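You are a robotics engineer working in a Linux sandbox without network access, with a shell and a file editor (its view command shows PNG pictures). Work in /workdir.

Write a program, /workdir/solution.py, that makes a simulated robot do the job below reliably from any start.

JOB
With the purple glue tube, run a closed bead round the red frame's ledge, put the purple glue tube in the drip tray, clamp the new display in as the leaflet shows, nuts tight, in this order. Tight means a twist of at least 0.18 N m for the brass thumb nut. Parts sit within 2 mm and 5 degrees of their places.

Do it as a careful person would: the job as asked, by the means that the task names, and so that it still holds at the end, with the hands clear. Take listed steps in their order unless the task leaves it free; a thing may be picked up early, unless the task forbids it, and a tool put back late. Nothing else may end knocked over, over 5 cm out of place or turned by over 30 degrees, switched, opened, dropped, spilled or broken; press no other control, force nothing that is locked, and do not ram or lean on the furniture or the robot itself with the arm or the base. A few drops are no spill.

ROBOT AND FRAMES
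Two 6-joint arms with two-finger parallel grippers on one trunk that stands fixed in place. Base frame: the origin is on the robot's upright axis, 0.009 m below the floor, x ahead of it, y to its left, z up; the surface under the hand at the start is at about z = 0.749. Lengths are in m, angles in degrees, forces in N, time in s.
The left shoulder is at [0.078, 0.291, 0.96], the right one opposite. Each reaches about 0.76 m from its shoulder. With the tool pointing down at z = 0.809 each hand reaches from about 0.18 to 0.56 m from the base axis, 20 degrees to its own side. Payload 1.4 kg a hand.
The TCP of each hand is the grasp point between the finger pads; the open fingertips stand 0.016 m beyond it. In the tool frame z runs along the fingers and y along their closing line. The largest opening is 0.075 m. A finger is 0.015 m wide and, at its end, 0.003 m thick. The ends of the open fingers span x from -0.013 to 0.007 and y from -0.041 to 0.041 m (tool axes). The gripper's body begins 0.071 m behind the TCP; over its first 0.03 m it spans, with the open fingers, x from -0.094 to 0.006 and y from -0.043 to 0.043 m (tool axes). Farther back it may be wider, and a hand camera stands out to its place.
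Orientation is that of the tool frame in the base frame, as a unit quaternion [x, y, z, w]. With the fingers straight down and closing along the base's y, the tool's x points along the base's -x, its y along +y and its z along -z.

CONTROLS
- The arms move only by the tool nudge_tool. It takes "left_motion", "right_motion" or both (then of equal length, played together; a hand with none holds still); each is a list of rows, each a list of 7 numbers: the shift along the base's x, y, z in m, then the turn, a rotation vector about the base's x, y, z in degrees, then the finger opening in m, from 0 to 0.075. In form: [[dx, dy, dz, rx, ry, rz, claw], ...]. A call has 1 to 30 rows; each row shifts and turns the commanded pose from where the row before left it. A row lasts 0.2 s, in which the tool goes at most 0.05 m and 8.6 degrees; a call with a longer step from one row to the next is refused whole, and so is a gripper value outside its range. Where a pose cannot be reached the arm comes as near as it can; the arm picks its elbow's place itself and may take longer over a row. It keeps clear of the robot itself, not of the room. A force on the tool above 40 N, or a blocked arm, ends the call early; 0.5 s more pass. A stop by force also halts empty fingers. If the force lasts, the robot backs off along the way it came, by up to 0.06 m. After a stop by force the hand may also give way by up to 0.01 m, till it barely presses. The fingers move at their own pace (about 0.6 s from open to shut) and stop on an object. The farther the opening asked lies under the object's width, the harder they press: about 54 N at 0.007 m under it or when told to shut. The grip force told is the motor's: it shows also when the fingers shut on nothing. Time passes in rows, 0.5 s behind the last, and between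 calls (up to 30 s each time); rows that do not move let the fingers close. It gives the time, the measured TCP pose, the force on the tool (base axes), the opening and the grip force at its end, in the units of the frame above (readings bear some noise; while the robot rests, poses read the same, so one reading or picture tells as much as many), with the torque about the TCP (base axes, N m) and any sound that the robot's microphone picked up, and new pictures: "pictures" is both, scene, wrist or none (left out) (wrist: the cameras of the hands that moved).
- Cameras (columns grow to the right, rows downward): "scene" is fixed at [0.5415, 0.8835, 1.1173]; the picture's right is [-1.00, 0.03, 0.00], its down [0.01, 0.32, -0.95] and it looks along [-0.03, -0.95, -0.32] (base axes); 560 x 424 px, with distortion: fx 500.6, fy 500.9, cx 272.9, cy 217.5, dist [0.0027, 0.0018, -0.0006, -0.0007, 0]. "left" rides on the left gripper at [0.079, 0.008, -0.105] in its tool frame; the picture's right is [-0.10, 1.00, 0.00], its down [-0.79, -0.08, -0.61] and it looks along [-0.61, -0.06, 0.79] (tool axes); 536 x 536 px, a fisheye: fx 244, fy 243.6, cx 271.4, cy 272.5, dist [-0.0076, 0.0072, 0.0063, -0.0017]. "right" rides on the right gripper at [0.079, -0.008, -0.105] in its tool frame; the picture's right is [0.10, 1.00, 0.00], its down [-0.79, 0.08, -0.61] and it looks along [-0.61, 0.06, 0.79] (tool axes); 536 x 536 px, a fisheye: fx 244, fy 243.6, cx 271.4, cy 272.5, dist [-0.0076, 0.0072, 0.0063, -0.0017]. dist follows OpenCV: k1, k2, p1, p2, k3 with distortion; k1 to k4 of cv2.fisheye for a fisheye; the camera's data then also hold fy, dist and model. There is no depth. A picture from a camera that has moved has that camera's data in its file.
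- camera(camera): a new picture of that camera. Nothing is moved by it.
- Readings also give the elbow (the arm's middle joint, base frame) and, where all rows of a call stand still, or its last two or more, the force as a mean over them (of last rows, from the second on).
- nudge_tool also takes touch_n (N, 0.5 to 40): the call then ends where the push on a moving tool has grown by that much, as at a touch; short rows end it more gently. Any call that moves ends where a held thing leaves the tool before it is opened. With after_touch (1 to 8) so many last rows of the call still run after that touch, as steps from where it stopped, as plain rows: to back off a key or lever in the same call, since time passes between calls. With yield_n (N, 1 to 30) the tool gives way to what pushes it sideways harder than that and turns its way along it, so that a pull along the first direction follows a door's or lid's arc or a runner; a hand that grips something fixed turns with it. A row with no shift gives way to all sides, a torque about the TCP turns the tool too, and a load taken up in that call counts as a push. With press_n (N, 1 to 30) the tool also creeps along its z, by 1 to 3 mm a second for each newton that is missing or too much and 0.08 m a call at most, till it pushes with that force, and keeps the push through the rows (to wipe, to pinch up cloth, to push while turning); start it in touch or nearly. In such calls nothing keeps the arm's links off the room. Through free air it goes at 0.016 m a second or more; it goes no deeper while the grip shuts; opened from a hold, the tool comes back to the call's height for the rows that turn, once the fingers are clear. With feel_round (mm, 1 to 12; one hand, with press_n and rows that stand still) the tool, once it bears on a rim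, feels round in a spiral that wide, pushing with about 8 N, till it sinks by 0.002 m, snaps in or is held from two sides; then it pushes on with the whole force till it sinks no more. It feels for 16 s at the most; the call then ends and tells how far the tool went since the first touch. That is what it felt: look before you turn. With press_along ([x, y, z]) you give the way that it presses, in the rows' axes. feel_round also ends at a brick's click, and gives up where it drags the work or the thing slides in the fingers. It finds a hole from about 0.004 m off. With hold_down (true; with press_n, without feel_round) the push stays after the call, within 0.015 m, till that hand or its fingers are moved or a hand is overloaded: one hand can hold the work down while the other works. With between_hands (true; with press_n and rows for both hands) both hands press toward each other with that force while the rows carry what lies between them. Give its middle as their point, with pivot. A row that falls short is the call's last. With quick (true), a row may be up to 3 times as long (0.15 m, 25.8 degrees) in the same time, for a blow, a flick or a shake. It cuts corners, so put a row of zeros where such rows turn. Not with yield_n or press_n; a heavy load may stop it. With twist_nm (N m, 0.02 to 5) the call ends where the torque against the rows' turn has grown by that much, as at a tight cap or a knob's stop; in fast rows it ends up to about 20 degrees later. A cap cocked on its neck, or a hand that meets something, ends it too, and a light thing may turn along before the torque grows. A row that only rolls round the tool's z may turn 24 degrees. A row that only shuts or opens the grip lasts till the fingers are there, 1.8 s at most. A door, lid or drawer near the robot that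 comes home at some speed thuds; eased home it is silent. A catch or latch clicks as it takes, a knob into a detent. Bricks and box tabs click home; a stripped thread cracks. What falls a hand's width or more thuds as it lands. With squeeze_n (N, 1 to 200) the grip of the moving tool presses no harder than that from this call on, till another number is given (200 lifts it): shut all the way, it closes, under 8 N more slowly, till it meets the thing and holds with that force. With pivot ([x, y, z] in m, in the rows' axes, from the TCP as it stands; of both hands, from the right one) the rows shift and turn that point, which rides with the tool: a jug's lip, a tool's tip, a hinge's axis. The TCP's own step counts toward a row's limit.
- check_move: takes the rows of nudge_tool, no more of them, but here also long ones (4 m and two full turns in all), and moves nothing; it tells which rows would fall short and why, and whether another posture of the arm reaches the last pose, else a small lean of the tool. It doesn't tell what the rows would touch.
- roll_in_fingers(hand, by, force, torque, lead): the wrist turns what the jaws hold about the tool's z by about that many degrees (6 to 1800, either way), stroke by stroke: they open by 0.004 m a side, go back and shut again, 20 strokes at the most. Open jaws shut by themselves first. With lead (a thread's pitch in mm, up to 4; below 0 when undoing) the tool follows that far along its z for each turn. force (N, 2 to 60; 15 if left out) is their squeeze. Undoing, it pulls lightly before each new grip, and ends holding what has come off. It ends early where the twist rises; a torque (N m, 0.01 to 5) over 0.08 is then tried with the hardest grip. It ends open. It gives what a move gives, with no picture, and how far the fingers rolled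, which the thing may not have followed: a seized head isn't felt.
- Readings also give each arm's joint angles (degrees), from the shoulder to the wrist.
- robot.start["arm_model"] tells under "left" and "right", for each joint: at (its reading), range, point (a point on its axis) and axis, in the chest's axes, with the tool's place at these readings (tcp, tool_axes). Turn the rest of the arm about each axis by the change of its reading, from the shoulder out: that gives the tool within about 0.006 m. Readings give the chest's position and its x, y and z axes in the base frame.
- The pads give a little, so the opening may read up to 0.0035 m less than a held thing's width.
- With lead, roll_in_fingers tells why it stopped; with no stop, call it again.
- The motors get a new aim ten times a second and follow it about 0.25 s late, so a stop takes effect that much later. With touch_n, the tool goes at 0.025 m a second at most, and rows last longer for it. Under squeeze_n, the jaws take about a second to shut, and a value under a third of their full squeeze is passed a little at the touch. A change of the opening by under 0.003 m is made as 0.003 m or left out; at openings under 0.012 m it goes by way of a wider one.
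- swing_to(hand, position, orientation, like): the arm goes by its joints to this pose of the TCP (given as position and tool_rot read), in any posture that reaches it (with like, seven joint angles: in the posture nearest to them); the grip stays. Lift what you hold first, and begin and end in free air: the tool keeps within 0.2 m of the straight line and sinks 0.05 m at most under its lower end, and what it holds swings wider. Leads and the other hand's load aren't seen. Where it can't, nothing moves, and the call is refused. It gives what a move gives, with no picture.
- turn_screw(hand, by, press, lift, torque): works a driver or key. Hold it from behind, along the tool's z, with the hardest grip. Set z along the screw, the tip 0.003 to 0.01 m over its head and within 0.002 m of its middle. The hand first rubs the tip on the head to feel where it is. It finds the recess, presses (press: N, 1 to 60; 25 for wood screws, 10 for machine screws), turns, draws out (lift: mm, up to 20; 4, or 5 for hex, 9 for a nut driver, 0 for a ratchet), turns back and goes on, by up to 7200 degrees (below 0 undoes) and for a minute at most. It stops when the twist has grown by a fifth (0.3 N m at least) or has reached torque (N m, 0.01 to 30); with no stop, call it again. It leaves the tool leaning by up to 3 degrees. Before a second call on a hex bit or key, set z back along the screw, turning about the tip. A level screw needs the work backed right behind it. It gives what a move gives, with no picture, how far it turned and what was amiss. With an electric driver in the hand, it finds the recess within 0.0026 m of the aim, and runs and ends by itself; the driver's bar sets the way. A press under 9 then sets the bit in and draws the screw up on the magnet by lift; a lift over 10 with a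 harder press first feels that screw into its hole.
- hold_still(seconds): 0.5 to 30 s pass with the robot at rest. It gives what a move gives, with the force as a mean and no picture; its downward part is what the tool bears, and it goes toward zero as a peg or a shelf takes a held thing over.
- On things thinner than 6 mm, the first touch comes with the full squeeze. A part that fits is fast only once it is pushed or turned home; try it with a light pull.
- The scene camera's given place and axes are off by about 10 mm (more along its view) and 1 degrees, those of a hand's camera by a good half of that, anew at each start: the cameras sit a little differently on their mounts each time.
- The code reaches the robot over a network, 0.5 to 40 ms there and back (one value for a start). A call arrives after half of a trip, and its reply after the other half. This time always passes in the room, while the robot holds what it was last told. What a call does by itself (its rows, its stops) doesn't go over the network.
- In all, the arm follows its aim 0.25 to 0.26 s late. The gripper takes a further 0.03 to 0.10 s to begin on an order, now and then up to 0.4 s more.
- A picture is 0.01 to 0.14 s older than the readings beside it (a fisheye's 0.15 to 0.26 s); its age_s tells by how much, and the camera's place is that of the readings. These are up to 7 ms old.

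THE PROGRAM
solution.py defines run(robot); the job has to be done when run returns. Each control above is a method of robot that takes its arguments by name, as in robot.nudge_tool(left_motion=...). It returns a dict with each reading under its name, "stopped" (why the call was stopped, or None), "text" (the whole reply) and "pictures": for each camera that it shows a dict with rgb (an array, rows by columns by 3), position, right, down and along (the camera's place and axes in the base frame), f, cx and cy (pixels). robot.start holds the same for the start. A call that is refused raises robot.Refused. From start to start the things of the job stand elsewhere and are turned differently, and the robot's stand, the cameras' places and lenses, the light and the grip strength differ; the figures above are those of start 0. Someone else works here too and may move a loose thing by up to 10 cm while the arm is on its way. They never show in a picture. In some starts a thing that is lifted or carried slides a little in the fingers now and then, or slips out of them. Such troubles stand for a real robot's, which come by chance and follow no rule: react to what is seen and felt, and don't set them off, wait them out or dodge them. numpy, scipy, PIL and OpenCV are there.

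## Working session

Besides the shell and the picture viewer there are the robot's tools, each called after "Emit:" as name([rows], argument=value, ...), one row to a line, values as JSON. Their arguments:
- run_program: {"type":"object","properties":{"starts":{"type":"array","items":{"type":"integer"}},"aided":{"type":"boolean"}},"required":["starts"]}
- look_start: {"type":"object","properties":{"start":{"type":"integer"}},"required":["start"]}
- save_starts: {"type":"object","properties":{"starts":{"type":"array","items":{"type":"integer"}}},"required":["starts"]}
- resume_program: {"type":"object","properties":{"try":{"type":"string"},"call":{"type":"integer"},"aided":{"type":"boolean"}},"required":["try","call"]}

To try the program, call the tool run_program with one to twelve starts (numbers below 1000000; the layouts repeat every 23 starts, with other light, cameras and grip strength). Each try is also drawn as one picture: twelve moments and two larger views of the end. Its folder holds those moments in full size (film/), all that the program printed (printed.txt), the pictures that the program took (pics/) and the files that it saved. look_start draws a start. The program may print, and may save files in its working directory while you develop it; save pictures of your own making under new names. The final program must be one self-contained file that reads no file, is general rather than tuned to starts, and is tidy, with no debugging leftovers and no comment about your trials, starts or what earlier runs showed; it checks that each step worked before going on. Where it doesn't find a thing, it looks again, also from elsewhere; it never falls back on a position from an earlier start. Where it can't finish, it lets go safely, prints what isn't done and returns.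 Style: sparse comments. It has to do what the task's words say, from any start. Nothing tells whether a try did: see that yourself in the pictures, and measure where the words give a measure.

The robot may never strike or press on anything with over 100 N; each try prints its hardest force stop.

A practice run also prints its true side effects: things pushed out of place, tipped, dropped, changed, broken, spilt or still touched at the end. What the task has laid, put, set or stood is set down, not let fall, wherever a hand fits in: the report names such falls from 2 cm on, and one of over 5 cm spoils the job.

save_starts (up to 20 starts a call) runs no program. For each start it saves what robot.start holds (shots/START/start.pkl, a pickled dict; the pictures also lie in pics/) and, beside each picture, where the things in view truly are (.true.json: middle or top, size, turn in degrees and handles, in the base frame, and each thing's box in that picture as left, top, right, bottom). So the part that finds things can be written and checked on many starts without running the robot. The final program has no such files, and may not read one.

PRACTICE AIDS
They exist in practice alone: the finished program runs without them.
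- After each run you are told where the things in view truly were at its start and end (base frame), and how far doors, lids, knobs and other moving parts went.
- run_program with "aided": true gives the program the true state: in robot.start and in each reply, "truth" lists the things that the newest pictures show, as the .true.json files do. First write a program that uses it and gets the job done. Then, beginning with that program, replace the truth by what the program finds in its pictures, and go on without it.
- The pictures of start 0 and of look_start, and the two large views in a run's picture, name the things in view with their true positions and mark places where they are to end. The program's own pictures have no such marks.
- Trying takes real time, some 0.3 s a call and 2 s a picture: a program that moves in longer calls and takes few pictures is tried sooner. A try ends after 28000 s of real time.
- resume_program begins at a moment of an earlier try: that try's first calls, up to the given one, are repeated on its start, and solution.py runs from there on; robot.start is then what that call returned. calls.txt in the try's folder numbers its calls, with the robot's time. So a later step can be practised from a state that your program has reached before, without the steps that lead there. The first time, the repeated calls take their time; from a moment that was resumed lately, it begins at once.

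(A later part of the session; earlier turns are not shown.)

Emit:
run_program(starts=[184,185,188,190,191,193,194,195,198,199,202,204])

```text
start 184: the program ran to its end; ended at 3479 s after 2570 calls; force stops 0; side effects: none; picture: runs/064_start184/film.png
truly, at the start (base frame, m): purple glue tube middle [0.619, 0.012, 0.829], turned 13.0 degrees; red frame middle [0.506, 0.077, 0.755], turned 174.0 degrees; drip top [0.692, 0.205, 0.743], turned -94.0 degrees; new display middle [0.476, 0.345, 0.753], turned 170.0 degrees; rubber press pad middle [0.58, 0.328, 0.756], turned -100.0 degrees; clear press plate middle [0.507, -0.112, 0.769], turned 179.0 degrees; brass thumb nut middle [0.481, 0.203, 0.749], turned -50.0 degrees; brass thumb nut middle [0.707, 0.045, 0.746], turned -76.0 degrees; brass thumb nut middle [0.333, -0.117, 0.746], turned 22.0 degrees; brass thumb nut middle [0.5, -0.32, 0.746], turned -46.0 degrees; display rest middle [0.525, 0.337, 0.746], turned -100.0 degrees; clamp rest middle [0.497, -0.158, 0.746], turned -96.0 degrees; glue stand middle [0.619, 0.012, 0.77], turned -77.0 degrees; drip tray middle [0.692, 0.205, 0.748], turned -94.0 degrees; teal mister middle [0.489, -0.388, 0.794], turned -96.0 degrees
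truly, at the end (base frame, m): purple glue tube middle [0.699, 0.21, 0.754], turned -10.0 degrees; red frame middle [0.505, 0.077, 0.755], turned 174.0 degrees; drip top [0.692, 0.206, 0.743], turned -93.0 degrees; new display middle [0.505, 0.078, 0.757], turned 174.0 degrees; rubber press pad middle [0.506, 0.078, 0.763], turned 84.0 degrees; clear press plate middle [0.506, 0.078, 0.784], turned -96.0 degrees; brass thumb nut middle [0.562, 0.138, 0.781], turned -127.0 degrees; brass thumb nut middle [0.549, 0.007, 0.781], turned 63.0 degrees; brass thumb nut middle [0.463, 0.148, 0.782], turned -34.0 degrees; brass thumb nut middle [0.449, 0.017, 0.782], turned -35.0 degrees; cleaning caddy middle [0.361, -0.456, 0.756], turned -96.0 degrees; yellow lens brush middle [0.471, -0.467, 0.792], turned -96.0 degrees; teal mister middle [0.489, -0.388, 0.794], turned -96.0 degrees; orange squeegee middle [0.473, -0.543, 0.77], turned -76.0 degrees; display rest middle [0.525, 0.337, 0.746], turned -100.0 degrees; red dust blower middle [0.581, -0.468, 0.798], turned -96.0 degrees
Setback: the thumb nut is not where it was.
The job is done.

start 185: the program ran to its end; ended at 3551 s after 2611 calls; force stops 0; side effects: none; picture: runs/064_start185/film.png
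truly, at the start (base frame, m): purple glue tube middle [0.59, -0.012, 0.832], turned 0.0 degrees; red frame middle [0.446, -0.007, 0.759], turned 175.0 degrees; drip top [0.631, 0.168, 0.747], turned -95.0 degrees; new display middle [0.383, 0.225, 0.757], turned -172.0 degrees; rubber press pad middle [0.487, 0.24, 0.76], turned -82.0 degrees; clear press plate middle [0.521, -0.238, 0.774], turned -47.0 degrees; brass thumb nut middle [0.304, -0.279, 0.756], turned -144.0 degrees; brass thumb nut middle [0.334, -0.046, 0.75], turned 102.0 degrees; brass thumb nut middle [0.486, -0.397, 0.75], turned 94.0 degrees; brass thumb nut middle [0.265, -0.22, 0.75], turned -9.0 degrees; clamp rest middle [0.441, -0.243, 0.75], turned -95.0 degrees; display rest middle [0.432, 0.232, 0.75], turned -82.0 degrees; teal mister middle [0.437, -0.473, 0.798], turned -95.0 degrees; glue stand middle [0.59, -0.012, 0.774], turned -90.0 degrees; blue swab tube middle [0.538, -0.466, 0.784], turned -95.0 degrees; drip tray middle [0.631, 0.168, 0.752], turned -95.0 degrees
truly, at the end (base frame, m): purple glue tube middle [0.625, 0.171, 0.758], turned -15.0 degrees; red frame middle [0.446, -0.007, 0.759], turned 176.0 degrees; drip top [0.631, 0.168, 0.747], turned -95.0 degrees; new display middle [0.445, -0.007, 0.761], turned 176.0 degrees; rubber press pad middle [0.446, -0.007, 0.766], turned -95.0 degrees; clear press plate middle [0.445, -0.007, 0.788], turned -94.0 degrees; brass thumb nut middle [0.501, 0.055, 0.785], turned -41.0 degrees; brass thumb nut middle [0.401, 0.063, 0.786], turned 117.0 degrees; brass thumb nut middle [0.49, -0.077, 0.785], turned -67.0 degrees; brass thumb nut middle [0.39, -0.069, 0.786], turned 28.0 degrees; cleaning caddy middle [0.311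, -0.543, 0.76], turned -95.0 degrees; teal mister middle [0.437, -0.473, 0.798], turned -95.0 degrees; yellow lens brush middle [0.421, -0.552, 0.796], turned -95.0 degrees; orange squeegee middle [0.425, -0.628, 0.774], turned -75.0 degrees; blue swab tube middle [0.538, -0.466, 0.784], turned -95.0 degrees; clamp rest middle [0.441, -0.243, 0.75], turned -95.0 degrees
The job is done.

start 188: the program ran to its end; ended at 3186 s after 2299 calls; force stops 0; side effects: none; picture: runs/064_start188/film.png
truly, at the start (base frame, m): purple glue tube middle [0.542, 0.017, 0.833], turned -1.0 degrees; red frame middle [0.394, 0.083, 0.76], turned 176.0 degrees; drip top [0.555, 0.297, 0.748], turned -101.0 degrees; new display middle [0.314, 0.338, 0.757], turned 163.0 degrees; rubber press pad middle [0.414, 0.308, 0.761], turned -107.0 degrees; clear press plate middle [0.535, -0.144, 0.77], turned -100.0 degrees; brass thumb nut middle [0.3, 0.103, 0.751], turned 19.0 degrees; brass thumb nut middle [0.25, 0.117, 0.751], turned -174.0 degrees; brass thumb nut middle [0.293, -0.069, 0.757], turned 95.0 degrees; brass thumb nut middle [0.461, -0.297, 0.751], turned 115.0 degrees; yellow lens brush middle [0.379, -0.462, 0.796], turned -94.0 degrees; teal mister middle [0.394, -0.383, 0.798], turned -94.0 degrees; cleaning caddy middle [0.269, -0.455, 0.761], turned -94.0 degrees; display rest middle [0.361, 0.324, 0.75], turned -107.0 degrees; orange squeegee middle [0.384, -0.538, 0.775], turned -74.0 degrees; red dust blower middle [0.489, -0.459, 0.803], turned -94.0 degrees
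truly, at the end (base frame, m): purple glue tube middle [0.555, 0.294, 0.759], turned -7.0 degrees; red frame middle [0.394, 0.083, 0.76], turned 176.0 degrees; drip top [0.555, 0.297, 0.748], turned -101.0 degrees; new display middle [0.394, 0.084, 0.762], turned 176.0 degrees; rubber press pad middle [0.394, 0.084, 0.767], turned 86.0 degrees; clear press plate middle [0.395, 0.084, 0.789], turned -94.0 degrees; brass thumb nut middle [0.34, 0.02, 0.786], turned -12.0 degrees; brass thumb nut middle [0.348, 0.152, 0.786], turned 146.0 degrees; brass thumb nut middle [0.448, 0.146, 0.786], turned -160.0 degrees; brass thumb nut middle [0.44, 0.014, 0.786], turned 102.0 degrees; yellow lens brush middle [0.379, -0.462, 0.796], turned -94.0 degrees; cleaning caddy middle [0.269, -0.455, 0.761], turned -94.0 degrees; teal mister middle [0.394, -0.383, 0.798], turned -94.0 degrees; orange squeegee middle [0.384, -0.538, 0.775], turned -74.0 degrees; display rest middle [0.361, 0.324, 0.75], turned -107.0 degrees; red dust blower middle [0.489, -0.459, 0.803], turned -94.0 degrees
The job is done.

start 190: the program ran to its end; ended at 2443 s after 2106 calls; force stops 0; side effects: none; picture: runs/064_start190/film.png
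truly, at the start (base frame, m): purple glue tube middle [0.545, 0.046, 0.837], turned 1.0 degrees; red frame middle [0.386, 0.044, 0.763], turned -179.0 degrees; drip top [0.548, 0.248, 0.752], turned -88.0 degrees; new display middle [0.305, 0.302, 0.761], turned -176.0 degrees; rubber press pad middle [0.41, 0.309, 0.765], turned -86.0 degrees; clear press plate middle [0.455, -0.274, 0.773], turned -3.0 degrees; brass thumb nut middle [0.555, -0.069, 0.755], turned -13.0 degrees; brass thumb nut middle [0.294, -0.002, 0.755], turned 131.0 degrees; brass thumb nut middle [0.437, -0.092, 0.761], turned 39.0 degrees; brass thumb nut middle [0.337, -0.341, 0.755], turned 2.0 degrees; teal mister middle [0.428, -0.42, 0.802], turned -89.0 degrees; yellow lens brush middle [0.42, -0.501, 0.8], turned -89.0 degrees; cleaning caddy middle [0.31, -0.503, 0.765], turned -89.0 degrees; orange squeegee middle [0.432, -0.575, 0.779], turned -69.0 degrees; blue swab tube middle [0.528, -0.403, 0.789], turned -89.0 degrees; red dust blower middle [0.53, -0.488, 0.807], turned -89.0 degrees
truly, at the end (base frame, m): purple glue tube middle [0.546, 0.243, 0.763], turned 13.0 degrees; red frame middle [0.386, 0.044, 0.764], turned -179.0 degrees; drip top [0.548, 0.248, 0.752], turned -88.0 degrees; new display middle [0.303, 0.303, 0.761], turned -176.0 degrees; rubber press pad middle [0.408, 0.309, 0.765], turned -86.0 degrees; clear press plate middle [0.455, -0.274, 0.773], turned -3.0 degrees; brass thumb nut middle [0.555, -0.069, 0.755], turned -13.0 degrees; brass thumb nut middle [0.294, -0.002, 0.755], turned 131.0 degrees; brass thumb nut middle [0.437, -0.092, 0.761], turned 39.0 degrees; brass thumb nut middle [0.337, -0.341, 0.755], turned 2.0 degrees; yellow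 lens brush middle [0.42, -0.501, 0.8], turned -89.0 degrees; teal mister middle [0.428, -0.42, 0.802], turned -89.0 degrees; cleaning caddy middle [0.31, -0.503, 0.765], turned -89.0 degrees; orange squeegee middle [0.432, -0.575, 0.779], turned -69.0 degrees; display rest middle [0.353, 0.306, 0.754], turned -86.0 degrees; blue swab tube middle [0.528, -0.403, 0.789], turned -89.0 degrees
Setback: the display does not come to rest over its place.
Setback: the display does not come to rest over its place.
Setback: the display does not come to rest over its place.
Setback: the display does not come to rest over its place.
Setback: the display does not come to rest over its place.
Setback: the display does not come to rest over its place.
Setback: the display does not come to rest over its place.
Setback: the display does not come to rest over its place.
Not done: the display into the frame; the rubber pad onto the display; the press plate over the studs; thumb nut 1 onto its stud; thumb nut 1 down to the plate; thumb nut 2 onto its stud; thumb nut 2 down to the plate; thumb nut 3 onto its stud; thumb nut 3 down to the plate; thumb nut 4 onto its stud; thumb nut 4 down to the plate; the thumb nuts tight; pad and plate in their places at the end.

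start 191: the program ran to its end; ended at 3510 s after 2573 calls; force stops 0; side effects: none; picture: runs/064_start191/film.png
truly, at the start (base frame, m): purple glue tube middle [0.639, -0.089, 0.828], turned -32.0 degrees; red frame middle [0.492, -0.054, 0.754], turned 174.0 degrees; drip top [0.687, 0.172, 0.742], turned -93.0 degrees; new display middle [0.447, 0.21, 0.752], turned 168.0 degrees; rubber press pad middle [0.55, 0.188, 0.755], turned -102.0 degrees; clear press plate middle [0.579, -0.314, 0.769], turned -23.0 degrees; brass thumb nut middle [0.378, -0.002, 0.745], turned -128.0 degrees; brass thumb nut middle [0.371, -0.094, 0.745], turned 12.0 degrees; brass thumb nut middle [0.37, -0.381, 0.751], turned 73.0 degrees; brass thumb nut middle [0.41, -0.412, 0.746], turned -161.0 degrees; display rest middle [0.496, 0.199, 0.745], turned -102.0 degrees; clamp rest middle [0.497, -0.325, 0.745], turned -99.0 degrees
truly, at the end (base frame, m): purple glue tube middle [0.679, 0.181, 0.754], turned -7.0 degrees; red frame middle [0.491, -0.054, 0.754], turned 175.0 degrees; drip top [0.687, 0.172, 0.742], turned -93.0 degrees; new display middle [0.491, -0.054, 0.756], turned 175.0 degrees; rubber press pad middle [0.491, -0.054, 0.762], turned -95.0 degrees; clear press plate middle [0.492, -0.053, 0.783], turned 85.0 degrees; brass thumb nut middle [0.448, 0.017, 0.781], turned 18.0 degrees; brass thumb nut middle [0.548, 0.007, 0.781], turned 19.0 degrees; brass thumb nut middle [0.436, -0.115, 0.781], turned 116.0 degrees; brass thumb nut middle [0.535, -0.124, 0.781], turned -74.0 degrees; cleaning caddy middle [0.35, -0.587, 0.755], turned -96.0 degrees; teal mister middle [0.477, -0.519, 0.793], turned -96.0 degrees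; yellow lens brush middle [0.459, -0.598, 0.791], turned -96.0 degrees; clamp rest middle [0.498, -0.325, 0.745], turned -99.0 degrees; blue swab tube middle [0.578, -0.514, 0.779], turned -96.0 degrees; red dust blower middle [0.57, -0.599, 0.797], turned -96.0 degrees
The job is done.

start 193: the program ran to its end; ended at 3339 s after 2460 calls; force stops 0; side effects: none; picture: runs/064_start193/film.png
truly, at the start (base frame, m): purple glue tube middle [0.552, -0.051, 0.825], turned -33.0 degrees; red frame middle [0.432, -0.032, 0.752], turned 180.0 degrees; drip top [0.603, 0.196, 0.74], turned -96.0 degrees; new display middle [0.364, 0.206, 0.749], turned -178.0 degrees; rubber press pad middle [0.469, 0.209, 0.753], turned -88.0 degrees; clear press plate middle [0.519, -0.345, 0.763], turned -122.0 degrees; brass thumb nut middle [0.282, -0.022, 0.743], turned 50.0 degrees; brass thumb nut middle [0.288, -0.157, 0.743], turned 56.0 degrees; brass thumb nut middle [0.343, -0.096, 0.743], turned -27.0 degrees; brass thumb nut middle [0.544, -0.138, 0.743], turned 45.0 degrees; display rest middle [0.414, 0.207, 0.742], turned -88.0 degrees; cleaning caddy middle [0.341, -0.576, 0.753], turned -90.0 degrees; teal mister middle [0.461, -0.497, 0.79], turned -90.0 degrees; yellow lens brush middle [0.451, -0.577, 0.788], turned -90.0 degrees; orange squeegee middle [0.461, -0.652, 0.767], turned -70.0 degrees; clamp rest middle [0.447, -0.267, 0.742], turned -90.0 degrees
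truly, at the end (base frame, m): purple glue tube middle [0.6, 0.19, 0.751], turned 9.0 degrees; red frame middle [0.432, -0.031, 0.752], turned 180.0 degrees; drip top [0.603, 0.196, 0.74], turned -96.0 degrees; new display middle [0.432, -0.031, 0.754], turned 180.0 degrees; rubber press pad middle [0.432, -0.031, 0.759], turned -90.0 degrees; clear press plate middle [0.433, -0.031, 0.781], turned -90.0 degrees; brass thumb nut middle [0.382, 0.034, 0.778], turned -165.0 degrees; brass thumb nut middle [0.382, -0.098, 0.778], turned -30.0 degrees; brass thumb nut middle [0.482, 0.034, 0.778], turned -24.0 degrees; brass thumb nut middle [0.482, -0.098, 0.778], turned 65.0 degrees; cleaning caddy middle [0.341, -0.576, 0.753], turned -90.0 degrees; teal mister middle [0.461, -0.497, 0.79], turned -90.0 degrees; yellow lens brush middle [0.451, -0.577, 0.788], turned -90.0 degrees; blue port board middle [0.49, 0.497, 0.751], turned -90.0 degrees; spares rest middle [0.491, 0.542, 0.742], turned -90.0 degrees; orange squeegee middle [0.461, -0.652, 0.767], turned -70.0 degrees
The job is done.

start 194: the program ran to its end; ended at 3688 s after 2597 calls; force stops 0; side effects: none; picture: runs/064_start194/film.png
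truly, at the start (base frame, m): purple glue tube middle [0.628, 0.057, 0.833], turned -14.0 degrees; red frame middle [0.473, 0.112, 0.759], turned -176.0 degrees; drip top [0.63, 0.31, 0.748], turned -88.0 degrees; new display middle [0.392, 0.338, 0.757], turned -165.0 degrees; rubber press pad middle [0.493, 0.365, 0.761], turned -75.0 degrees; clear press plate middle [0.611, -0.19, 0.769], turned -84.0 degrees; brass thumb nut middle [0.486, -0.027, 0.757], turned -135.0 degrees; brass thumb nut middle [0.477, -0.134, 0.757], turned -28.0 degrees; brass thumb nut middle [0.391, -0.067, 0.757], turned 97.0 degrees; brass thumb nut middle [0.386, 0.02, 0.751], turned 166.0 degrees; cleaning caddy middle [0.425, -0.438, 0.761], turned -86.0 degrees; yellow lens brush middle [0.535, -0.429, 0.796], turned -86.0 degrees; teal mister middle [0.539, -0.349, 0.798], turned -86.0 degrees; display rest middle [0.44, 0.351, 0.75], turned -75.0 degrees; orange squeegee middle [0.551, -0.503, 0.775], turned -66.0 degrees; red dust blower middle [0.644, -0.411, 0.803], turned -86.0 degrees
truly, at the end (base frame, m): purple glue tube middle [0.626, 0.302, 0.759], turned 18.0 degrees; red frame middle [0.473, 0.113, 0.759], turned -176.0 degrees; drip top [0.63, 0.31, 0.748], turned -88.0 degrees; new display middle [0.474, 0.113, 0.761], turned -176.0 degrees; rubber press pad middle [0.474, 0.113, 0.767], turned -86.0 degrees; clear press plate middle [0.474, 0.113, 0.788], turned -86.0 degrees; brass thumb nut middle [0.528, 0.05, 0.786], turned -107.0 degrees; brass thumb nut middle [0.429, 0.043, 0.786], turned 11.0 degrees; brass thumb nut middle [0.518, 0.182, 0.786], turned -58.0 degrees; brass thumb nut middle [0.418, 0.174, 0.786], turned 45.0 degrees; cleaning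 caddy middle [0.425, -0.438, 0.761], turned -86.0 degrees; yellow lens brush middle [0.535, -0.429, 0.796], turned -86.0 degrees; display rest middle [0.44, 0.351, 0.75], turned -75.0 degrees; teal mister middle [0.539, -0.349, 0.798], turned -86.0 degrees; orange squeegee middle [0.551, -0.503, 0.775], turned -66.0 degrees; red dust blower middle [0.644, -0.411, 0.803], turned -86.0 degrees
Setback: OpenCV(4.12.0) /io/opencv/modules/imgproc/src/drawing.cpp:2404: error: (-215:Assertion failed) points.checkVector(2, CV_32S) >= 0 in function 'fillConvexPoly'
.
Setback: OpenCV(4.12.0) /io/opencv/modules/imgproc/src/drawing.cpp:2404: error: (-215:Assertion failed) points.checkVector(2, CV_32S) >= 0 in function 'fillConvexPoly'
.
Setback: OpenCV(4.12.0) /io/opencv/modules/imgproc/src/drawing.cpp:2404: error: (-215:Assertion failed) points.checkVector(2, CV_32S) >= 0 in function 'fillConvexPoly'
.
Setback: OpenCV(4.12.0) /io/opencv/modules/imgproc/src/drawing.cpp:2404: error: (-215:Assertion failed) points.checkVector(2, CV_32S) >= 0 in function 'fillConvexPoly'
.
Setback: OpenCV(4.12.0) /io/opencv/modules/imgproc/src/drawing.cpp:2404: error: (-215:Assertion failed) points.checkVector(2, CV_32S) >= 0 in function 'fillConvexPoly'
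.
Setback: the fingers missed the thumb nut.
The job is done.

start 195: the program ran to its end; ended at 3156 s after 2283 calls; force stops 0; side effects: none; picture: runs/064_start195/film.png
truly, at the start (base frame, m): purple glue tube middle [0.564, 0.116, 0.825], turned 2.0 degrees; red frame middle [0.435, 0.145, 0.751], turned -177.0 degrees; drip top [0.638, 0.289, 0.74], turned -87.0 degrees; new display middle [0.374, 0.383, 0.749], turned -173.0 degrees; rubber press pad middle [0.478, 0.396, 0.753], turned -83.0 degrees; clear press plate middle [0.53, -0.164, 0.763], turned 103.0 degrees; brass thumb nut middle [0.277, -0.043, 0.743], turned 131.0 degrees; brass thumb nut middle [0.521, 0.005, 0.743], turned -101.0 degrees; brass thumb nut middle [0.646, -0.029, 0.743], turned -66.0 degrees; brass thumb nut middle [0.312, 0.075, 0.743], turned 142.0 degrees; cleaning caddy middle [0.37, -0.404, 0.753], turned -87.0 degrees; yellow lens brush middle [0.48, -0.399, 0.788], turned -87.0 degrees; teal mister middle [0.486, -0.318, 0.79], turned -87.0 degrees; orange squeegee middle [0.493, -0.473, 0.767], turned -67.0 degrees; display rest middle [0.424, 0.389, 0.742], turned -83.0 degrees; red dust blower middle [0.589, -0.384, 0.795], turned -87.0 degrees
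truly, at the end (base frame, m): purple glue tube middle [0.636, 0.292, 0.751], turned 0.0 degrees; red frame middle [0.434, 0.145, 0.751], turned -177.0 degrees; drip top [0.638, 0.289, 0.74], turned -87.0 degrees; new display middle [0.434, 0.145, 0.753], turned -177.0 degrees; rubber press pad middle [0.435, 0.145, 0.759], turned 93.0 degrees; clear press plate middle [0.435, 0.145, 0.78], turned 93.0 degrees; brass thumb nut middle [0.388, 0.077, 0.778], turned -93.0 degrees; brass thumb nut middle [0.488, 0.081, 0.778], turned -101.0 degrees; brass thumb nut middle [0.482, 0.213, 0.778], turned 121.0 degrees; brass thumb nut middle [0.382, 0.209, 0.778], turned -142.0 degrees; cleaning caddy middle [0.37, -0.404, 0.753], turned -87.0 degrees; display rest middle [0.424, 0.389, 0.742], turned -83.0 degrees; yellow lens brush middle [0.48, -0.399, 0.788], turned -87.0 degrees; orange squeegee middle [0.493, -0.473, 0.767], turned -67.0 degrees; teal mister middle [0.486, -0.318, 0.79], turned -87.0 degrees; red dust blower middle [0.589, -0.384, 0.795], turned -87.0 degrees
Setback: the thumb nut is not where it was.
The job is done.

start 198: the program ran to its end; ended at 3279 s after 2299 calls; force stops 0; side effects: none; picture: runs/064_start198/film.png
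truly, at the start (base frame, m): purple glue tube middle [0.525, -0.152, 0.824], turned -45.0 degrees; red frame middle [0.427, -0.11, 0.75], turned 173.0 degrees; drip top [0.596, 0.018, 0.738], turned -97.0 degrees; new display middle [0.371, 0.141, 0.748], turned 162.0 degrees; rubber press pad middle [0.471, 0.109, 0.751], turned -108.0 degrees; clear press plate middle [0.531, -0.372, 0.76], turned 100.0 degrees; brass thumb nut middle [0.418, -0.514, 0.741], turned 50.0 degrees; brass thumb nut middle [0.334, -0.207, 0.741], turned 5.0 degrees; brass thumb nut middle [0.293, -0.021, 0.741], turned 101.0 degrees; brass thumb nut middle [0.357, -0.034, 0.741], turned -142.0 degrees; clamp rest middle [0.392, -0.355, 0.741], turned -94.0 degrees; display rest middle [0.419, 0.126, 0.741], turned -108.0 degrees; glue stand middle [0.525, -0.152, 0.765], turned -136.0 degrees; teal mister middle [0.403, -0.576, 0.789], turned -97.0 degrees; drip tray middle [0.596, 0.018, 0.743], turned -97.0 degrees; blue swab tube middle [0.504, -0.572, 0.775], turned -97.0 degrees
truly, at the end (base frame, m): purple glue tube middle [0.591, 0.011, 0.749], turned 1.0 degrees; red frame middle [0.427, -0.111, 0.75], turned 173.0 degrees; drip top [0.596, 0.018, 0.738], turned -97.0 degrees; new display middle [0.427, -0.111, 0.752], turned 173.0 degrees; rubber press pad middle [0.427, -0.11, 0.758], turned -97.0 degrees; clear press plate middle [0.428, -0.111, 0.779], turned -97.0 degrees; brass thumb nut middle [0.469, -0.182, 0.776], turned -86.0 degrees; brass thumb nut middle [0.37, -0.17, 0.777], turned -85.0 degrees; brass thumb nut middle [0.485, -0.051, 0.776], turned -83.0 degrees; brass thumb nut middle [0.385, -0.039, 0.777], turned -140.0 degrees; clamp rest middle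 [0.392, -0.355, 0.741], turned -94.0 degrees; teal mister middle [0.403, -0.576, 0.789], turned -97.0 degrees; yellow lens brush middle [0.383, -0.654, 0.787], turned -97.0 degrees; cleaning caddy middle [0.274, -0.641, 0.751], turned -97.0 degrees; blue swab tube middle [0.504, -0.572, 0.775], turned -97.0 degrees; red dust blower middle [0.494, -0.657, 0.793], turned -97.0 degrees
The job is done.

start 199: the program ran to its end; ended at 3533 s after 2551 calls; force stops 0; side effects: none; picture: runs/064_start199/film.png
truly, at the start (base frame, m): purple glue tube middle [0.664, -0.058, 0.821], turned -34.0 degrees; red frame middle [0.481, -0.043, 0.747], turned 174.0 degrees; drip top [0.66, 0.13, 0.735], turned -94.0 degrees; new display middle [0.41, 0.207, 0.745], turned 166.0 degrees; rubber press pad middle [0.512, 0.181, 0.748], turned -104.0 degrees; clear press plate middle [0.686, -0.264, 0.757], turned -14.0 degrees; brass thumb nut middle [0.424, -0.351, 0.744], turned -111.0 degrees; brass thumb nut middle [0.564, -0.048, 0.738], turned -176.0 degrees; brass thumb nut middle [0.4, 0.012, 0.738], turned -127.0 degrees; brass thumb nut middle [0.306, -0.297, 0.738], turned -114.0 degrees; display rest middle [0.458, 0.195, 0.738], turned -104.0 degrees; clamp rest middle [0.536, -0.289, 0.738], turned -92.0 degrees
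truly, at the end (base frame, m): purple glue tube middle [0.655, 0.138, 0.746], turned -6.0 degrees; red frame middle [0.481, -0.042, 0.747], turned 174.0 degrees; drip top [0.659, 0.13, 0.735], turned -94.0 degrees; new display middle [0.481, -0.042, 0.749], turned 174.0 degrees; rubber press pad middle [0.481, -0.042, 0.755], turned -96.0 degrees; clear press plate middle [0.481, -0.042, 0.776], turned 84.0 degrees; brass thumb nut middle [0.524, -0.113, 0.773], turned -128.0 degrees; brass thumb nut middle [0.538, 0.018, 0.773], turned -79.0 degrees; brass thumb nut middle [0.438, 0.028, 0.774], turned -154.0 degrees; brass thumb nut middle [0.425, -0.103, 0.774], turned 173.0 degrees; cleaning caddy middle [0.336, -0.576, 0.748], turned -96.0 degrees; teal mister middle [0.464, -0.508, 0.786], turned -96.0 degrees; yellow lens brush middle [0.445, -0.587, 0.784], turned -96.0 degrees; orange squeegee middle [0.448, -0.662, 0.762], turned -76.0 degrees; blue swab tube middle [0.565, -0.503, 0.772], turned -96.0 degrees; red dust blower middle [0.556, -0.588, 0.79], turned -96.0 degrees
The job is done.

start 202: the program ran to its end; ended at 3565 s after 2590 calls; force stops 0; side effects: none; picture: runs/064_start202/film.png
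truly, at the start (base frame, m): purple glue tube middle [0.626, -0.12, 0.826], turned -45.0 degrees; red frame middle [0.48, -0.039, 0.752], turned 174.0 degrees; drip top [0.668, 0.141, 0.74], turned -93.0 degrees; new display middle [0.423, 0.176, 0.75], turned 177.0 degrees; rubber press pad middle [0.528, 0.17, 0.753], turned -93.0 degrees; clear press plate middle [0.586, -0.299, 0.765], turned 155.0 degrees; brass thumb nut middle [0.404, -0.026, 0.746], turned -98.0 degrees; brass thumb nut middle [0.393, -0.405, 0.743], turned -114.0 degrees; brass thumb nut middle [0.443, -0.184, 0.749], turned 100.0 degrees; brass thumb nut middle [0.351, -0.052, 0.743], turned -55.0 degrees; clamp rest middle [0.47, -0.274, 0.743], turned -96.0 degrees; glue stand middle [0.626, -0.12, 0.767], turned -135.0 degrees; display rest middle [0.473, 0.173, 0.743], turned -93.0 degrees; teal mister middle [0.461, -0.504, 0.791], turned -96.0 degrees; blue swab tube middle [0.562, -0.5, 0.777], turned -96.0 degrees; yellow lens brush middle [0.443, -0.583, 0.789], turned -96.0 degrees
truly, at the end (base frame, m): purple glue tube middle [0.664, 0.141, 0.751], turned -15.0 degrees; red frame middle [0.48, -0.038, 0.752], turned 174.0 degrees; drip top [0.668, 0.141, 0.74], turned -93.0 degrees; new display middle [0.479, -0.039, 0.754], turned 174.0 degrees; rubber press pad middle [0.48, -0.039, 0.76], turned -96.0 degrees; clear press plate middle [0.481, -0.039, 0.781], turned -95.0 degrees; brass thumb nut middle [0.537, 0.021, 0.778], turned -95.0 degrees; brass thumb nut middle [0.523, -0.11, 0.778], turned -49.0 degrees; brass thumb nut middle [0.424, -0.099, 0.779], turned 79.0 degrees; brass thumb nut middle [0.437, 0.032, 0.779], turned -111.0 degrees; cleaning caddy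 middle [0.334, -0.571, 0.753], turned -96.0 degrees; teal mister middle [0.461, -0.504, 0.791], turned -96.0 degrees; yellow lens brush middle [0.443, -0.583, 0.789], turned -96.0 degrees; orange squeegee middle [0.445, -0.659, 0.767], turned -76.0 degrees; blue swab tube middle [0.562, -0.5, 0.777], turned -96.0 degrees; clamp rest middle [0.47, -0.274, 0.743], turned -96.0 degrees
Setback: the thumb nut is not where it was.
The job is done.

start 204: the program ran to its end; ended at 3190 s after 2321 calls; force stops 0; side effects: none; picture: runs/064_start204/film.png
truly, at the start (base frame, m): purple glue tube middle [0.586, 0.061, 0.82], turned -1.0 degrees; red frame middle [0.426, 0.059, 0.746], turned 177.0 degrees; drip top [0.603, 0.24, 0.734], turned -99.0 degrees; new display middle [0.325, 0.276, 0.744], turned 173.0 degrees; rubber press pad middle [0.429, 0.264, 0.747], turned -96.0 degrees; clear press plate middle [0.581, -0.237, 0.758], turned 87.0 degrees; brass thumb nut middle [0.287, -0.01, 0.737], turned -90.0 degrees; brass thumb nut middle [0.537, -0.033, 0.737], turned -83.0 degrees; brass thumb nut middle [0.265, -0.118, 0.737], turned -2.0 degrees; brass thumb nut middle [0.357, -0.242, 0.743], turned -6.0 degrees; display rest middle [0.374, 0.27, 0.737], turned -96.0 degrees; clamp rest middle [0.456, -0.227, 0.737], turned -76.0 degrees; drip tray middle [0.603, 0.24, 0.739], turned -99.0 degrees; glue stand middle [0.586, 0.061, 0.761], turned -91.0 degrees; teal mister middle [0.432, -0.407, 0.785], turned -93.0 degrees
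truly, at the end (base frame, m): purple glue tube middle [0.597, 0.235, 0.746], turned 1.0 degrees; red frame middle [0.426, 0.059, 0.746], turned 177.0 degrees; drip top [0.603, 0.24, 0.734], turned -99.0 degrees; new display middle [0.426, 0.059, 0.748], turned 177.0 degrees; rubber press pad middle [0.426, 0.059, 0.754], turned 87.0 degrees; clear press plate middle [0.427, 0.059, 0.775], turned 87.0 degrees; brass thumb nut middle [0.38, 0.127, 0.773], turned -23.0 degrees; brass thumb nut middle [0.473, -0.01, 0.772], turned -28.0 degrees; brass thumb nut middle [0.48, 0.122, 0.772], turned 48.0 degrees; brass thumb nut middle [0.373, -0.004, 0.773], turned 56.0 degrees; cleaning caddy middle [0.308, -0.481, 0.747], turned -93.0 degrees; yellow lens brush middle [0.418, -0.486, 0.783], turned -93.0 degrees; teal mister middle [0.432, -0.407, 0.785], turned -93.0 degrees; orange squeegee middle [0.424, -0.562, 0.761], turned -73.0 degrees; display rest middle [0.374, 0.27, 0.737], turned -96.0 degrees; red dust blower middle [0.529, -0.482, 0.789], turned -93.0 degrees
The job is done.
```

```bash
cd /workdir && cp solution.py old/solution_064.py && cat src/hands.py
```

```text
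# ------------------------------------------------------- picking and placing

class Handler(Lookout):
    """Takes things up and sets them down."""

    AWKWARD = 15

    def holds(self, thing, now=True):
        """The ways in which a thing is or can be held, cheapest first."""
        def drawback(arm, grasp):
            likeness = [norm(gap(T, thing.pose @ grasp) / metric([30] * 6)) for T in thing.tried]
            unseen = self.screened(thing, thing.approach(grasp, 0.012) @ arm.mount)
            return 5 * (unseen + np.exp(np.negative(likeness)).sum()) + (self.brushing(thing, grasp) if self.plate in self.fitted else 0)

        if now and thing.in_hand:
            return [(0, thing.hand, inv(thing.hold))]
        options = []
        for arm, (effort, grasp) in itertools.product(self.arms, thing.grasps()):
            cost = self.cost(arm, thing.pose @ grasp, thing.gape)
            if cost < np.inf and arm.solve(thing.approach(grasp, 0.035)) is not None:
                options.append((effort + 0.6 * cost + drawback(arm, grasp), arm, grasp))
        return sorted(options, key=first)

    def brushing(self, thing, grasp):
        """The cost of gripping close to where the plate lies loose on the studs, which must not be touched."""
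        room = Plate(moved(self.press.pose, Z * Plate.SEAT)).distance(apply(thing.pose @ grasp, hand_points(thing.gape)))
        return 40 * max(0, 1 - room / 0.016) ** 2

    def screened(self, thing, camera):
        return thing in self.nuts and self.room(np.linspace(camera[:3, 3], thing.centre + Z * 0.007, 20), thing) < 0.01

    def sight(self, thing, arm, spread, earlier=()):
        """Find a thing from the hand that is to take it; earlier views from other sides vote on how far off it is."""
        view = self.look(arm)
        if not self.screened(thing, view.pose):
            self.refit(thing, [view], thing.nearby * np.array(spread))
            fits = [thing.refound([other, view], thing.nearby * np.array(thing.spread)) for other in earlier]
            poses = np.array([*(fit.pose for fit in fits if fit.good), thing.pose])
            middles = poses[:, :3] @ [*thing.blocks[0, :3], 1]
            thing.pose = thing.upright(poses[cdist(middles, middles).sum(0).argmin()])
            DEV.say("votes", (middles - thing.centre).ravel() / MM, DEV.err(self, thing, thing.pose))  #DEV

    def choose(self, holds, use):
        """The best of the holds with its whole cost, given the cost of using the thing so."""
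        best = np.inf, None, None
        for cost, arm, grasp in holds:
            if cost < best[0]:
                best = min(best, (cost + use(arm, grasp), arm, grasp), key=first)
        return best

    def pick(self, thing, use):
        """Get a thing in hand in a way that serves its use, setting it down in between where it takes that."""
        if thing.lost:
            self.search(thing)
        cost, arm, grasp = self.choose(self.holds(thing), use)
        if cost > self.AWKWARD and thing.rigid:
            self.shunt(thing, use, cost)
            cost, arm, grasp = self.choose(self.holds(thing), use)
        if not arm:
            raise Setback(f"no hand can get at the {thing.name}")
        print(f"choose {thing.name} {arm.side} cost {cost:.1f} q", arm.load is None and deg(arm.solve(thing.pose @ grasp)).round(), f"tilt {deg(math.acos(-(thing.pose @ grasp)[2, 2])):.0f} b {self.brushing(thing, grasp):.1f} u {use(arm, grasp):.1f} s {self.screened(thing, thing.approach(grasp, 0.012) @ arm.mount):d}")  #DEV
        self.take(thing, arm, grasp)
        return arm

    def take(self, thing, arm, grasp):
        if arm.load is thing:
            return
        arm.claw = OPEN
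        self.park(self.other(arm))
        small, eye = thing.size < 0.03, apply(thing.approach(grasp, 0.035), arm.mount[:3, 3])
        views = self.glances(arm, thing.centre, max(0.04, thing.size), 1 + small, [eye])
        self.refit(thing, views[-1:], (4, 4, 1, *[1 + thing.wobble / 3] * 2, thing.spread[5]))
        thing.tried.append(thing.pose @ grasp)
        self.travel(arm, thing.approach(grasp, 0.035))
        self.sight(thing, arm, (3, 3, 1, 1, 1, 3), views if small else ())
        hand = apply(thing.pose @ grasp, hand_points(thing.gape))
        if hand[:, 2].min() < self.table - 0.008 or self.room(hand, thing) < -0.002:
            raise Setback(f"the {thing.name} leaves no room for this grip")
        arm.claw = thing.gape
        arm.glide(thing.approach(grasp, 0.014))
        arm.settle(thing.approach(grasp, 0.012), within=(1.5, 1.5, 2, 2, 2, 2))
        self.sight(thing, arm, (2, 2, 0.3, 0.5, 0.5, 1))
        arm.ease(thing.pose @ grasp, within=(1.2, 1.2, 0.8, 1.2, 1.2, 1.5))
        hold = thing.held(arm.tool)
        arm.clasp(thing.narrowest, 8)
        print(f"clasped {arm.opening:.4f}", arm.reply[arm.side + "_finger_force"])  #DEV
        if thing.fills(arm.opening):
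            arm.grip(0, 2, squeeze_n=thing.squeeze)
        print(f"gripped {thing.name} {arm.opening:.4f}", arm.reply[arm.side + "_finger_force"])  #DEV
        if not thing.fills(arm.opening):
            raise Setback(f"the fingers missed the {thing.name}")
        if thing.home is None:
            thing.home = thing.pose
        thing.hold, thing.hand, arm.load = hold, arm, thing
        thing.seen, thing.tried = [], []
        arm.friction.forget(0.5)
        self.rise(arm, thing.lift, 0.025)

    def resting_places(self, thing):
        """Poses on free ground where a thing may be put for a while, the handiest first."""
        free = self.ground.free((thing.pose if thing.home is None else thing.home)[:3, 3] if thing is self.plate else None)
        spots = Ground.GRID[::4, ::4][free[::4, ::4] > 0.03] + Z * (self.table + 0.002)
        rim = studded(thing.solids, 0.012)
        for spot in sorted(spots, key=lambda spot: norm(spot - self.press.centre + X * 0.12)):
            for place in (moved(way, spot) for way in thing.stances()):
                points = apply(place, rim)
                if free[self.ground.cells(points)].min() > 0.01 and self.room(points, thing) > 0.015:
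                    yield place

    def shunt(self, thing, use, dearest):
        """Set a thing down where it can be taken up in a better way."""
        was, holds, plans, known = thing.pose, self.holds(thing)[:40], [], {}
        for place in itertools.islice(self.resting_places(thing), 60):
            cost, arm, grasp = self.choose(holds, lambda arm, grasp: self.turned(arm, thing, place, grasp, known)[0])
            if arm and len(plans) < 6:
                thing.pose = place
                cost += self.choose(self.holds(thing, False), use)[0]
                thing.pose = was
                if cost < dearest:
                    plans.append((cost, arm, grasp, place))
        if plans:
            _, arm, grasp, place = min(plans, key=first)
            print("shunt", len(plans), arm.side, place[:3, 2:].T.ravel() * 100)  #DEV
            self.take(thing, arm, grasp)
            self.set_down(arm, self.turned(arm, thing, place, inv(thing.hold), {})[1])

    def turned(self, arm, thing, goal, grasp, known):
        """The cheapest of the ways round that a thing can go into its place, with its cost."""
        options = []
        for turn in rad(thing.turns):
            T = goal @ pose(axes=rot(Z * turn))
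            key = arm, *np.round(T @ grasp, 3).ravel()
            if key not in known:
                known[key] = self.cost(arm, T @ grasp, min(thing.width + 0.012, OPEN), thing)
                if arm.solve(moved(T @ grasp, Z * 0.02)) is None:
                    known[key] = np.inf
            options.append((known[key], T))
        return min(options, key=first)

    def fitting(self, thing, goal):
        """Rates holds by how well they serve to put a thing at goal."""
        def use(arm, grasp):
            edge_on = thing in self.nuts and apply(grasp, arm.mount[:3, 3])[2] < 0.06
            return self.turned(arm, thing, goal, grasp, known)[0] + self.AWKWARD * edge_on

        known = {}
        return use

    def bring(self, thing, goal):
        """Carry a thing to just above goal, watched by the other hand."""
        arm = self.pick(thing, self.fitting(thing, goal))
        cost, goal = self.turned(arm, thing, goal, inv(thing.hold), {})
        print(f"bring cost {cost:.1f}", cost < np.inf and deg(arm.solve(goal @ inv(thing.hold))).round())  #DEV
        if cost == np.inf:
            raise Setback(f"the {thing.name} cannot reach its place as it is held")
        self.travel(arm, moved(goal, Z * 0.016) @ inv(thing.hold))
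        self.watch(arm, goal[:3, 3], 0.2, 35)
        self.measure(arm)
        self.close_in(arm, goal, 0.016)
        arm.glide(moved(goal, Z * 0.005) @ inv(thing.hold), 0.02)
        self.measure(arm)
        return arm, goal

    def close_in(self, arm, goal, height):
        """Lift a held thing that has strayed back to above its goal."""
        for _ in range(3):
            if norm(gap(arm.load.pose, goal)[:2]) > 0.009:
                self.rise(arm, 0.015)
                self.travel(arm, moved(goal, Z * height) @ inv(arm.load.hold))
                self.measure(arm)

    def align(self, arm, goal, within):
        """Steer the held thing to goal(), till the cameras agree that it is there."""
        thing = arm.load
        for slack in (1.2, 1.2, 1.3, 1.5, 1.8, 2.2):
            self.close_in(arm, goal(), 0.012)
            arm.settle(goal() @ inv(thing.hold), thing.hold[:3, 3], within, 16)
            self.measure(arm)
            miss = arm.miss(goal() @ inv(thing.hold), thing.hold[:3, 3], within)
            DEV.say("align", miss)  #DEV
            if norm(miss.reshape(2, 3), axis=1).max() < slack:
                return
        raise Setback(f"the {thing.name} does not come to rest over its place")

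    def release(self, arm, height=0.035, back=0.0):
        if arm.load: arm.load.seen = []  #DEV
        arm.load = None
        arm.grip(min(OPEN, arm.opening + 0.014), 3)
        arm.friction.forget(0.5)
        if back:
            arm.glide(arm.tool @ pose(-Z * back), 0.03, free=False)
        self.rise(arm, height)

    def check(self, thing, goal, within):
        """See that a thing that was let go lies in its place."""
        thing.pose = goal
        views = [self.anchor(arm) for arm in self.arms]
        self.refit(thing, views, (3, 3, 3, 2, 2, thing.spread[5]))
        print(f"check {thing.name}", gap(np.eye(4), inv(goal) @ thing.pose) / metric(np.ones(6)))  #DEV
        if not thing.near(goal, within):
            raise Setback(f"the {thing.name} does not sit right")

    def set_down(self, arm, place):
        thing = arm.load
        self.travel(arm, moved(place, Z * 0.02) @ inv(thing.hold))
        arm.glide(moved(place, Z * 0.004) @ inv(thing.hold), 0.02)
        arm.settle(place @ inv(thing.hold), within=(3, 3, 1.2, 3, 3, 3), tries=4, free=False)
        self.release(arm)
```

```bash
cd /workdir && cat src/look.py
```

```text
# ------------------------------------------------------------ finding things

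class Lookout(Bench):
    """Finds the things and keeps both arms calibrated on the press."""

    SURVEY = [(20, 0.25, 10), (15, 0.47, 25), (-12, 0.5, 30), (-40, 0.48, 25), (-55, 0.3, 5), (-15, 0.25, 5)]

    def __init__(self, robot):
        super().__init__(robot)
        self.frame = np.eye(4)
        self.fitted = []
        self.surveys = 0

    def look(self, arm):
        other = self.other(arm)
        joints = balls(other, other.q)[[4, 7, 8, 10], :3]
        cube = box(*[(-0.035, 0.035)] * 3)
        view = arm.look()
        nearer = np.sign(view.within(other.tool).pose[1, 3])
        view = view.without(other.tool, gripper_solids(other.opening, [nearer] if other.load in self.nuts else (1, -1)))
        return view.without(np.eye(4), [np.r_[a + cube, b + cube] for a, b in zip(joints, joints[1:])])

    def unloaded(self, view):
        for thing in filter(None, (arm.load for arm in self.arms)):
            view = view.without(thing.pose, thing.solids)
        return view

    def survey(self, arm):
        """Pictures of the whole bench, from somewhat different places each time."""
        views, swerve = [], self.surveys // 2 % 3 * np.array([-8, 0.02, 4])
        self.surveys += 1
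        for place in self.SURVEY + swerve:
            if arm.solve(self.berth(arm, *place)) is not None:
                self.travel(arm, self.berth(arm, *place))
                views.append(self.unloaded(self.look(arm)))
        return views

    def glances(self, arm, target, radius, count, eyes=()):
        views, shown = [], target + circle(radius, count=8)
        for _ in range(count):
            self.vantage(arm, target, shown, 0.15 + radius, afresh(target, [*eyes, *(view.pose[:3, 3] for view in views)], 50))
            views.append(self.unloaded(self.look(arm)))
        return views

    def watch(self, arm, target, distance, steep, coming=()):
        """Have the other hand's camera look on."""
        eye, shown = apply(arm.tool, arm.mount[:3, 3]), apply(self.press.pose, BASE_EDGES["at"][::15])
        fresh = afresh(target, eye, steep)

        def past_fingers(back):
            return 2 * fresh(back) + 8 * (unit(back * [1, 1, 0.2]) @ arm.tool[:3, 1]) ** 12

        self.vantage(self.other(arm), target, shown, distance, past_fingers if arm.load in self.nuts else fresh, coming)

    def take_stock(self):
        for arm in self.arms:
            self.park(arm)
        everything = []
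        for arm in self.arms:
            views = self.survey(arm)
            self.calibrate(arm, views)
            views += self.glances(arm, self.press.centre, 0.1, 3)
            self.calibrate(arm, views[-3:])
            self.park(arm)
            for view in views:
                view.pose = arm.place(view.q) @ arm.mount
            everything += views
        for thing in self.things[1:]:
            self.spot(thing, everything, BENCH, [thing.rest])
        self.ground = Ground(everything, self.table)
        self.posts = self.ground.posts
        for thing in (self.display, self.pad, self.tray, self.stand):
            if not thing.lost:
                self.posts = self.posts[norm(self.posts - thing.centre, axis=1) > 0.15]
        for thing in (self.tube, self.tray):
            if thing.lost:
                self.search(thing)
        self.floor = self.table + 0.006

    def calibrate(self, arm, views):
        seen = [(view, fits[0]) for view in views if (fits := self.press.candidates([view], BENCH + Z * (self.table - TABLE_Z), 2))]
        seen = [(view, fit) for view, fit in seen if fit.count > 150]
        if self.press.lost and seen:
            T = max((fit for _, fit in seen), key=counted).pose
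            self.press.pose, self.press.lost = level(T), False
            self.table = T[2, 3] + TABLE_Z
        arm.sightings += [sighting(view, fit, 0.0005, rad(0.08)) for view, fit in seen]
        if not arm.sightings:
            raise Setback("the press with the red frame is not in sight")
        arm.calibrate(self.press.pose)

    def spot(self, thing, views, region, heights):
        rivals = [other for other in self.things if type(other) is type(thing) and other is not thing and not other.lost]
        fits = [fit for height in heights for fit in thing.candidates(views, region + Z * (self.table + height))
                if all(norm(gap(fit.pose, other.pose, Z * 0.007)[:3]) > 0.014 for other in rivals)
                and (thing.rigid or self.press.distance(apply(fit.pose, [Z * 0.03, Z * 0.08])) > 0.005)]
        if fits:
            thing.pose, thing.lost = thing.upright(max(fits, key=merit).pose), False
            DEV.tell(self, "spot", thing, max(fits, key=merit))  #DEV
        return bool(fits)

    def search(self, thing):
        """Look for a thing round its last place, then all over the bench."""
        heights = (0, 0.012, 0.024, 0.036) if thing.hand else (0, 0.012)
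        free = [arm for arm in self.arms if not arm.load]
        if thing.pose is not None:
            target = np.r_[thing.centre[:2], self.table + 0.03]
            arm = min(self.arms, key=lambda arm: norm(target - arm.chain.foot) + 0.2 * (arm not in free))
            with contextlib.suppress(Setback):
                if self.other(arm) in free:
                    self.park(self.other(arm))
                if self.spot(thing, self.glances(arm, target, 0.12, 4), around(target, 0.18), heights):
                    return
        if not self.spot(thing, [view for arm in free for view in self.survey(arm)], BENCH, heights):
            raise Setback(f"the {thing.name} is not in sight")

    def refit(self, thing, views, spread=None):
        fit = thing.refound(views, spread)
        DEV.tell(self, "refit", thing, fit)  #DEV
        if not fit.good:
            thing.lost = True
            raise Setback(f"the {thing.name} is not where it was")
        thing.pose = thing.upright(fit.pose)

    def marks(self, eye):
        """The edges of the press as it now looks."""
        parts = [BASE_EDGES]
        if self.plate not in self.fitted:
            parts.append(shifted(RIM if self.fitted else FRAME_EDGES, self.frame))
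        for thing in self.fitted[1:]:
            T = inv(self.press.pose) @ thing.pose
            parts.append(shifted(thing.edges(apply(inv(T), eye)), T))
        parts += [stud_edges(eye, stud) for k, stud in enumerate(STUDS) if all(nut.stud != k for nut in self.nuts)]
        return np.concatenate(parts)

    def find_marks(self, view):
        fits = []
        for thing in self.things:
            if thing.hand and not thing.lost and thing not in self.fitted:
                view = view.without(thing.pose, [KNOB, *SHEET_SIDES] if thing is self.plate else thing.solids)
        for shifts, spread, reaches, enough in (([0], 1, (6, 3, 2), 0.75), (NEARBY, 1, (10, 6, 3, 2), 0.5), (3 * NEARBY, 2.5, (16, 10, 6, 3, 2), 0)):
            fits += [Fit([view], self.marks, moved(self.press.pose, shift), np.repeat([5, 1], 3) * spread, reaches, self.press.pose)
                     for shift in shifts]
            if max(fits, key=counted).support > enough:
                break
        return max(fits, key=counted)

    def anchor(self, arm):
        """A picture whose camera pose, and with it the hand's, is set right by the press."""
        view = self.look(arm)
        fit = self.find_marks(view)
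        before = arm.tool  #DEV
        view.anchored = fit.count * fit.support > (28 if fit.support > 0.45 else 75)
        if view.anchored:
            if fit.support > 0.65 and fit.count > 150 and all(abs(q - arm.q).max() > rad(15) for q, _, _ in arm.sightings):
                arm.sightings.append(sighting(view, fit, 0.0005, rad(0.08)))
                arm.calibrate(self.press.pose)
            arm.pin(sighting(view, fit), self.press.pose)
            view.pose = arm.tool @ arm.mount
        DEV.say(f"{'anchor' if fit.support > 0.55 else 'WEAK'} {arm.side} {fit.count} {fit.support:.2f}", gap(before, arm.tool)[:3] / MM); arm.log[-1] += (view.pose,)  #DEV
        return view

    def follow_frame(self, views):
        """The frame lies loose between its guides."""
        views = [self.unloaded(view) for view in views]
        fit = Fit(views, RIM if self.fitted else FRAME_EDGES, self.press.pose @ self.frame, (0.7, 0.7, 0.01, 0.01, 0.01, 0.4), (4, 2))
        if fit.support > 0.6 and fit.count > 30:
            self.frame = inv(self.press.pose) @ fit.pose
        DEV.say(f"frame {fit.count} {fit.support:.2f}", gap(np.eye(4), self.frame)[[0, 1, 5]] * [1000, 1000, 57.3])  #DEV

    def measure(self, arm):
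        """See with both cameras how the held thing sits in the hand."""
        thing = arm.load
        views = [self.anchor(self.other(arm)), self.anchor(arm)]
        if not any(view.anchored for view in views):
            raise Setback("the press cannot be made out")
        fit = thing.track([view.within(arm.tool) for view in views])
        told = copy.copy(fit); told.pose = arm.tool @ fit.pose; DEV.tell(self, f"measure{len(thing.seen)}", thing, told, arm.tool @ thing.hold)  #DEV
        if fit.support < thing.sure * (0.65 if thing.rigid else 1) or fit.count < 15:
            raise Setback(f"the {thing.name} cannot be made out in the hand")
        thing.pose, thing.hold = arm.tool @ fit.pose, fit.pose
        if not self.fitted:
            self.follow_frame(views)
        return views
```

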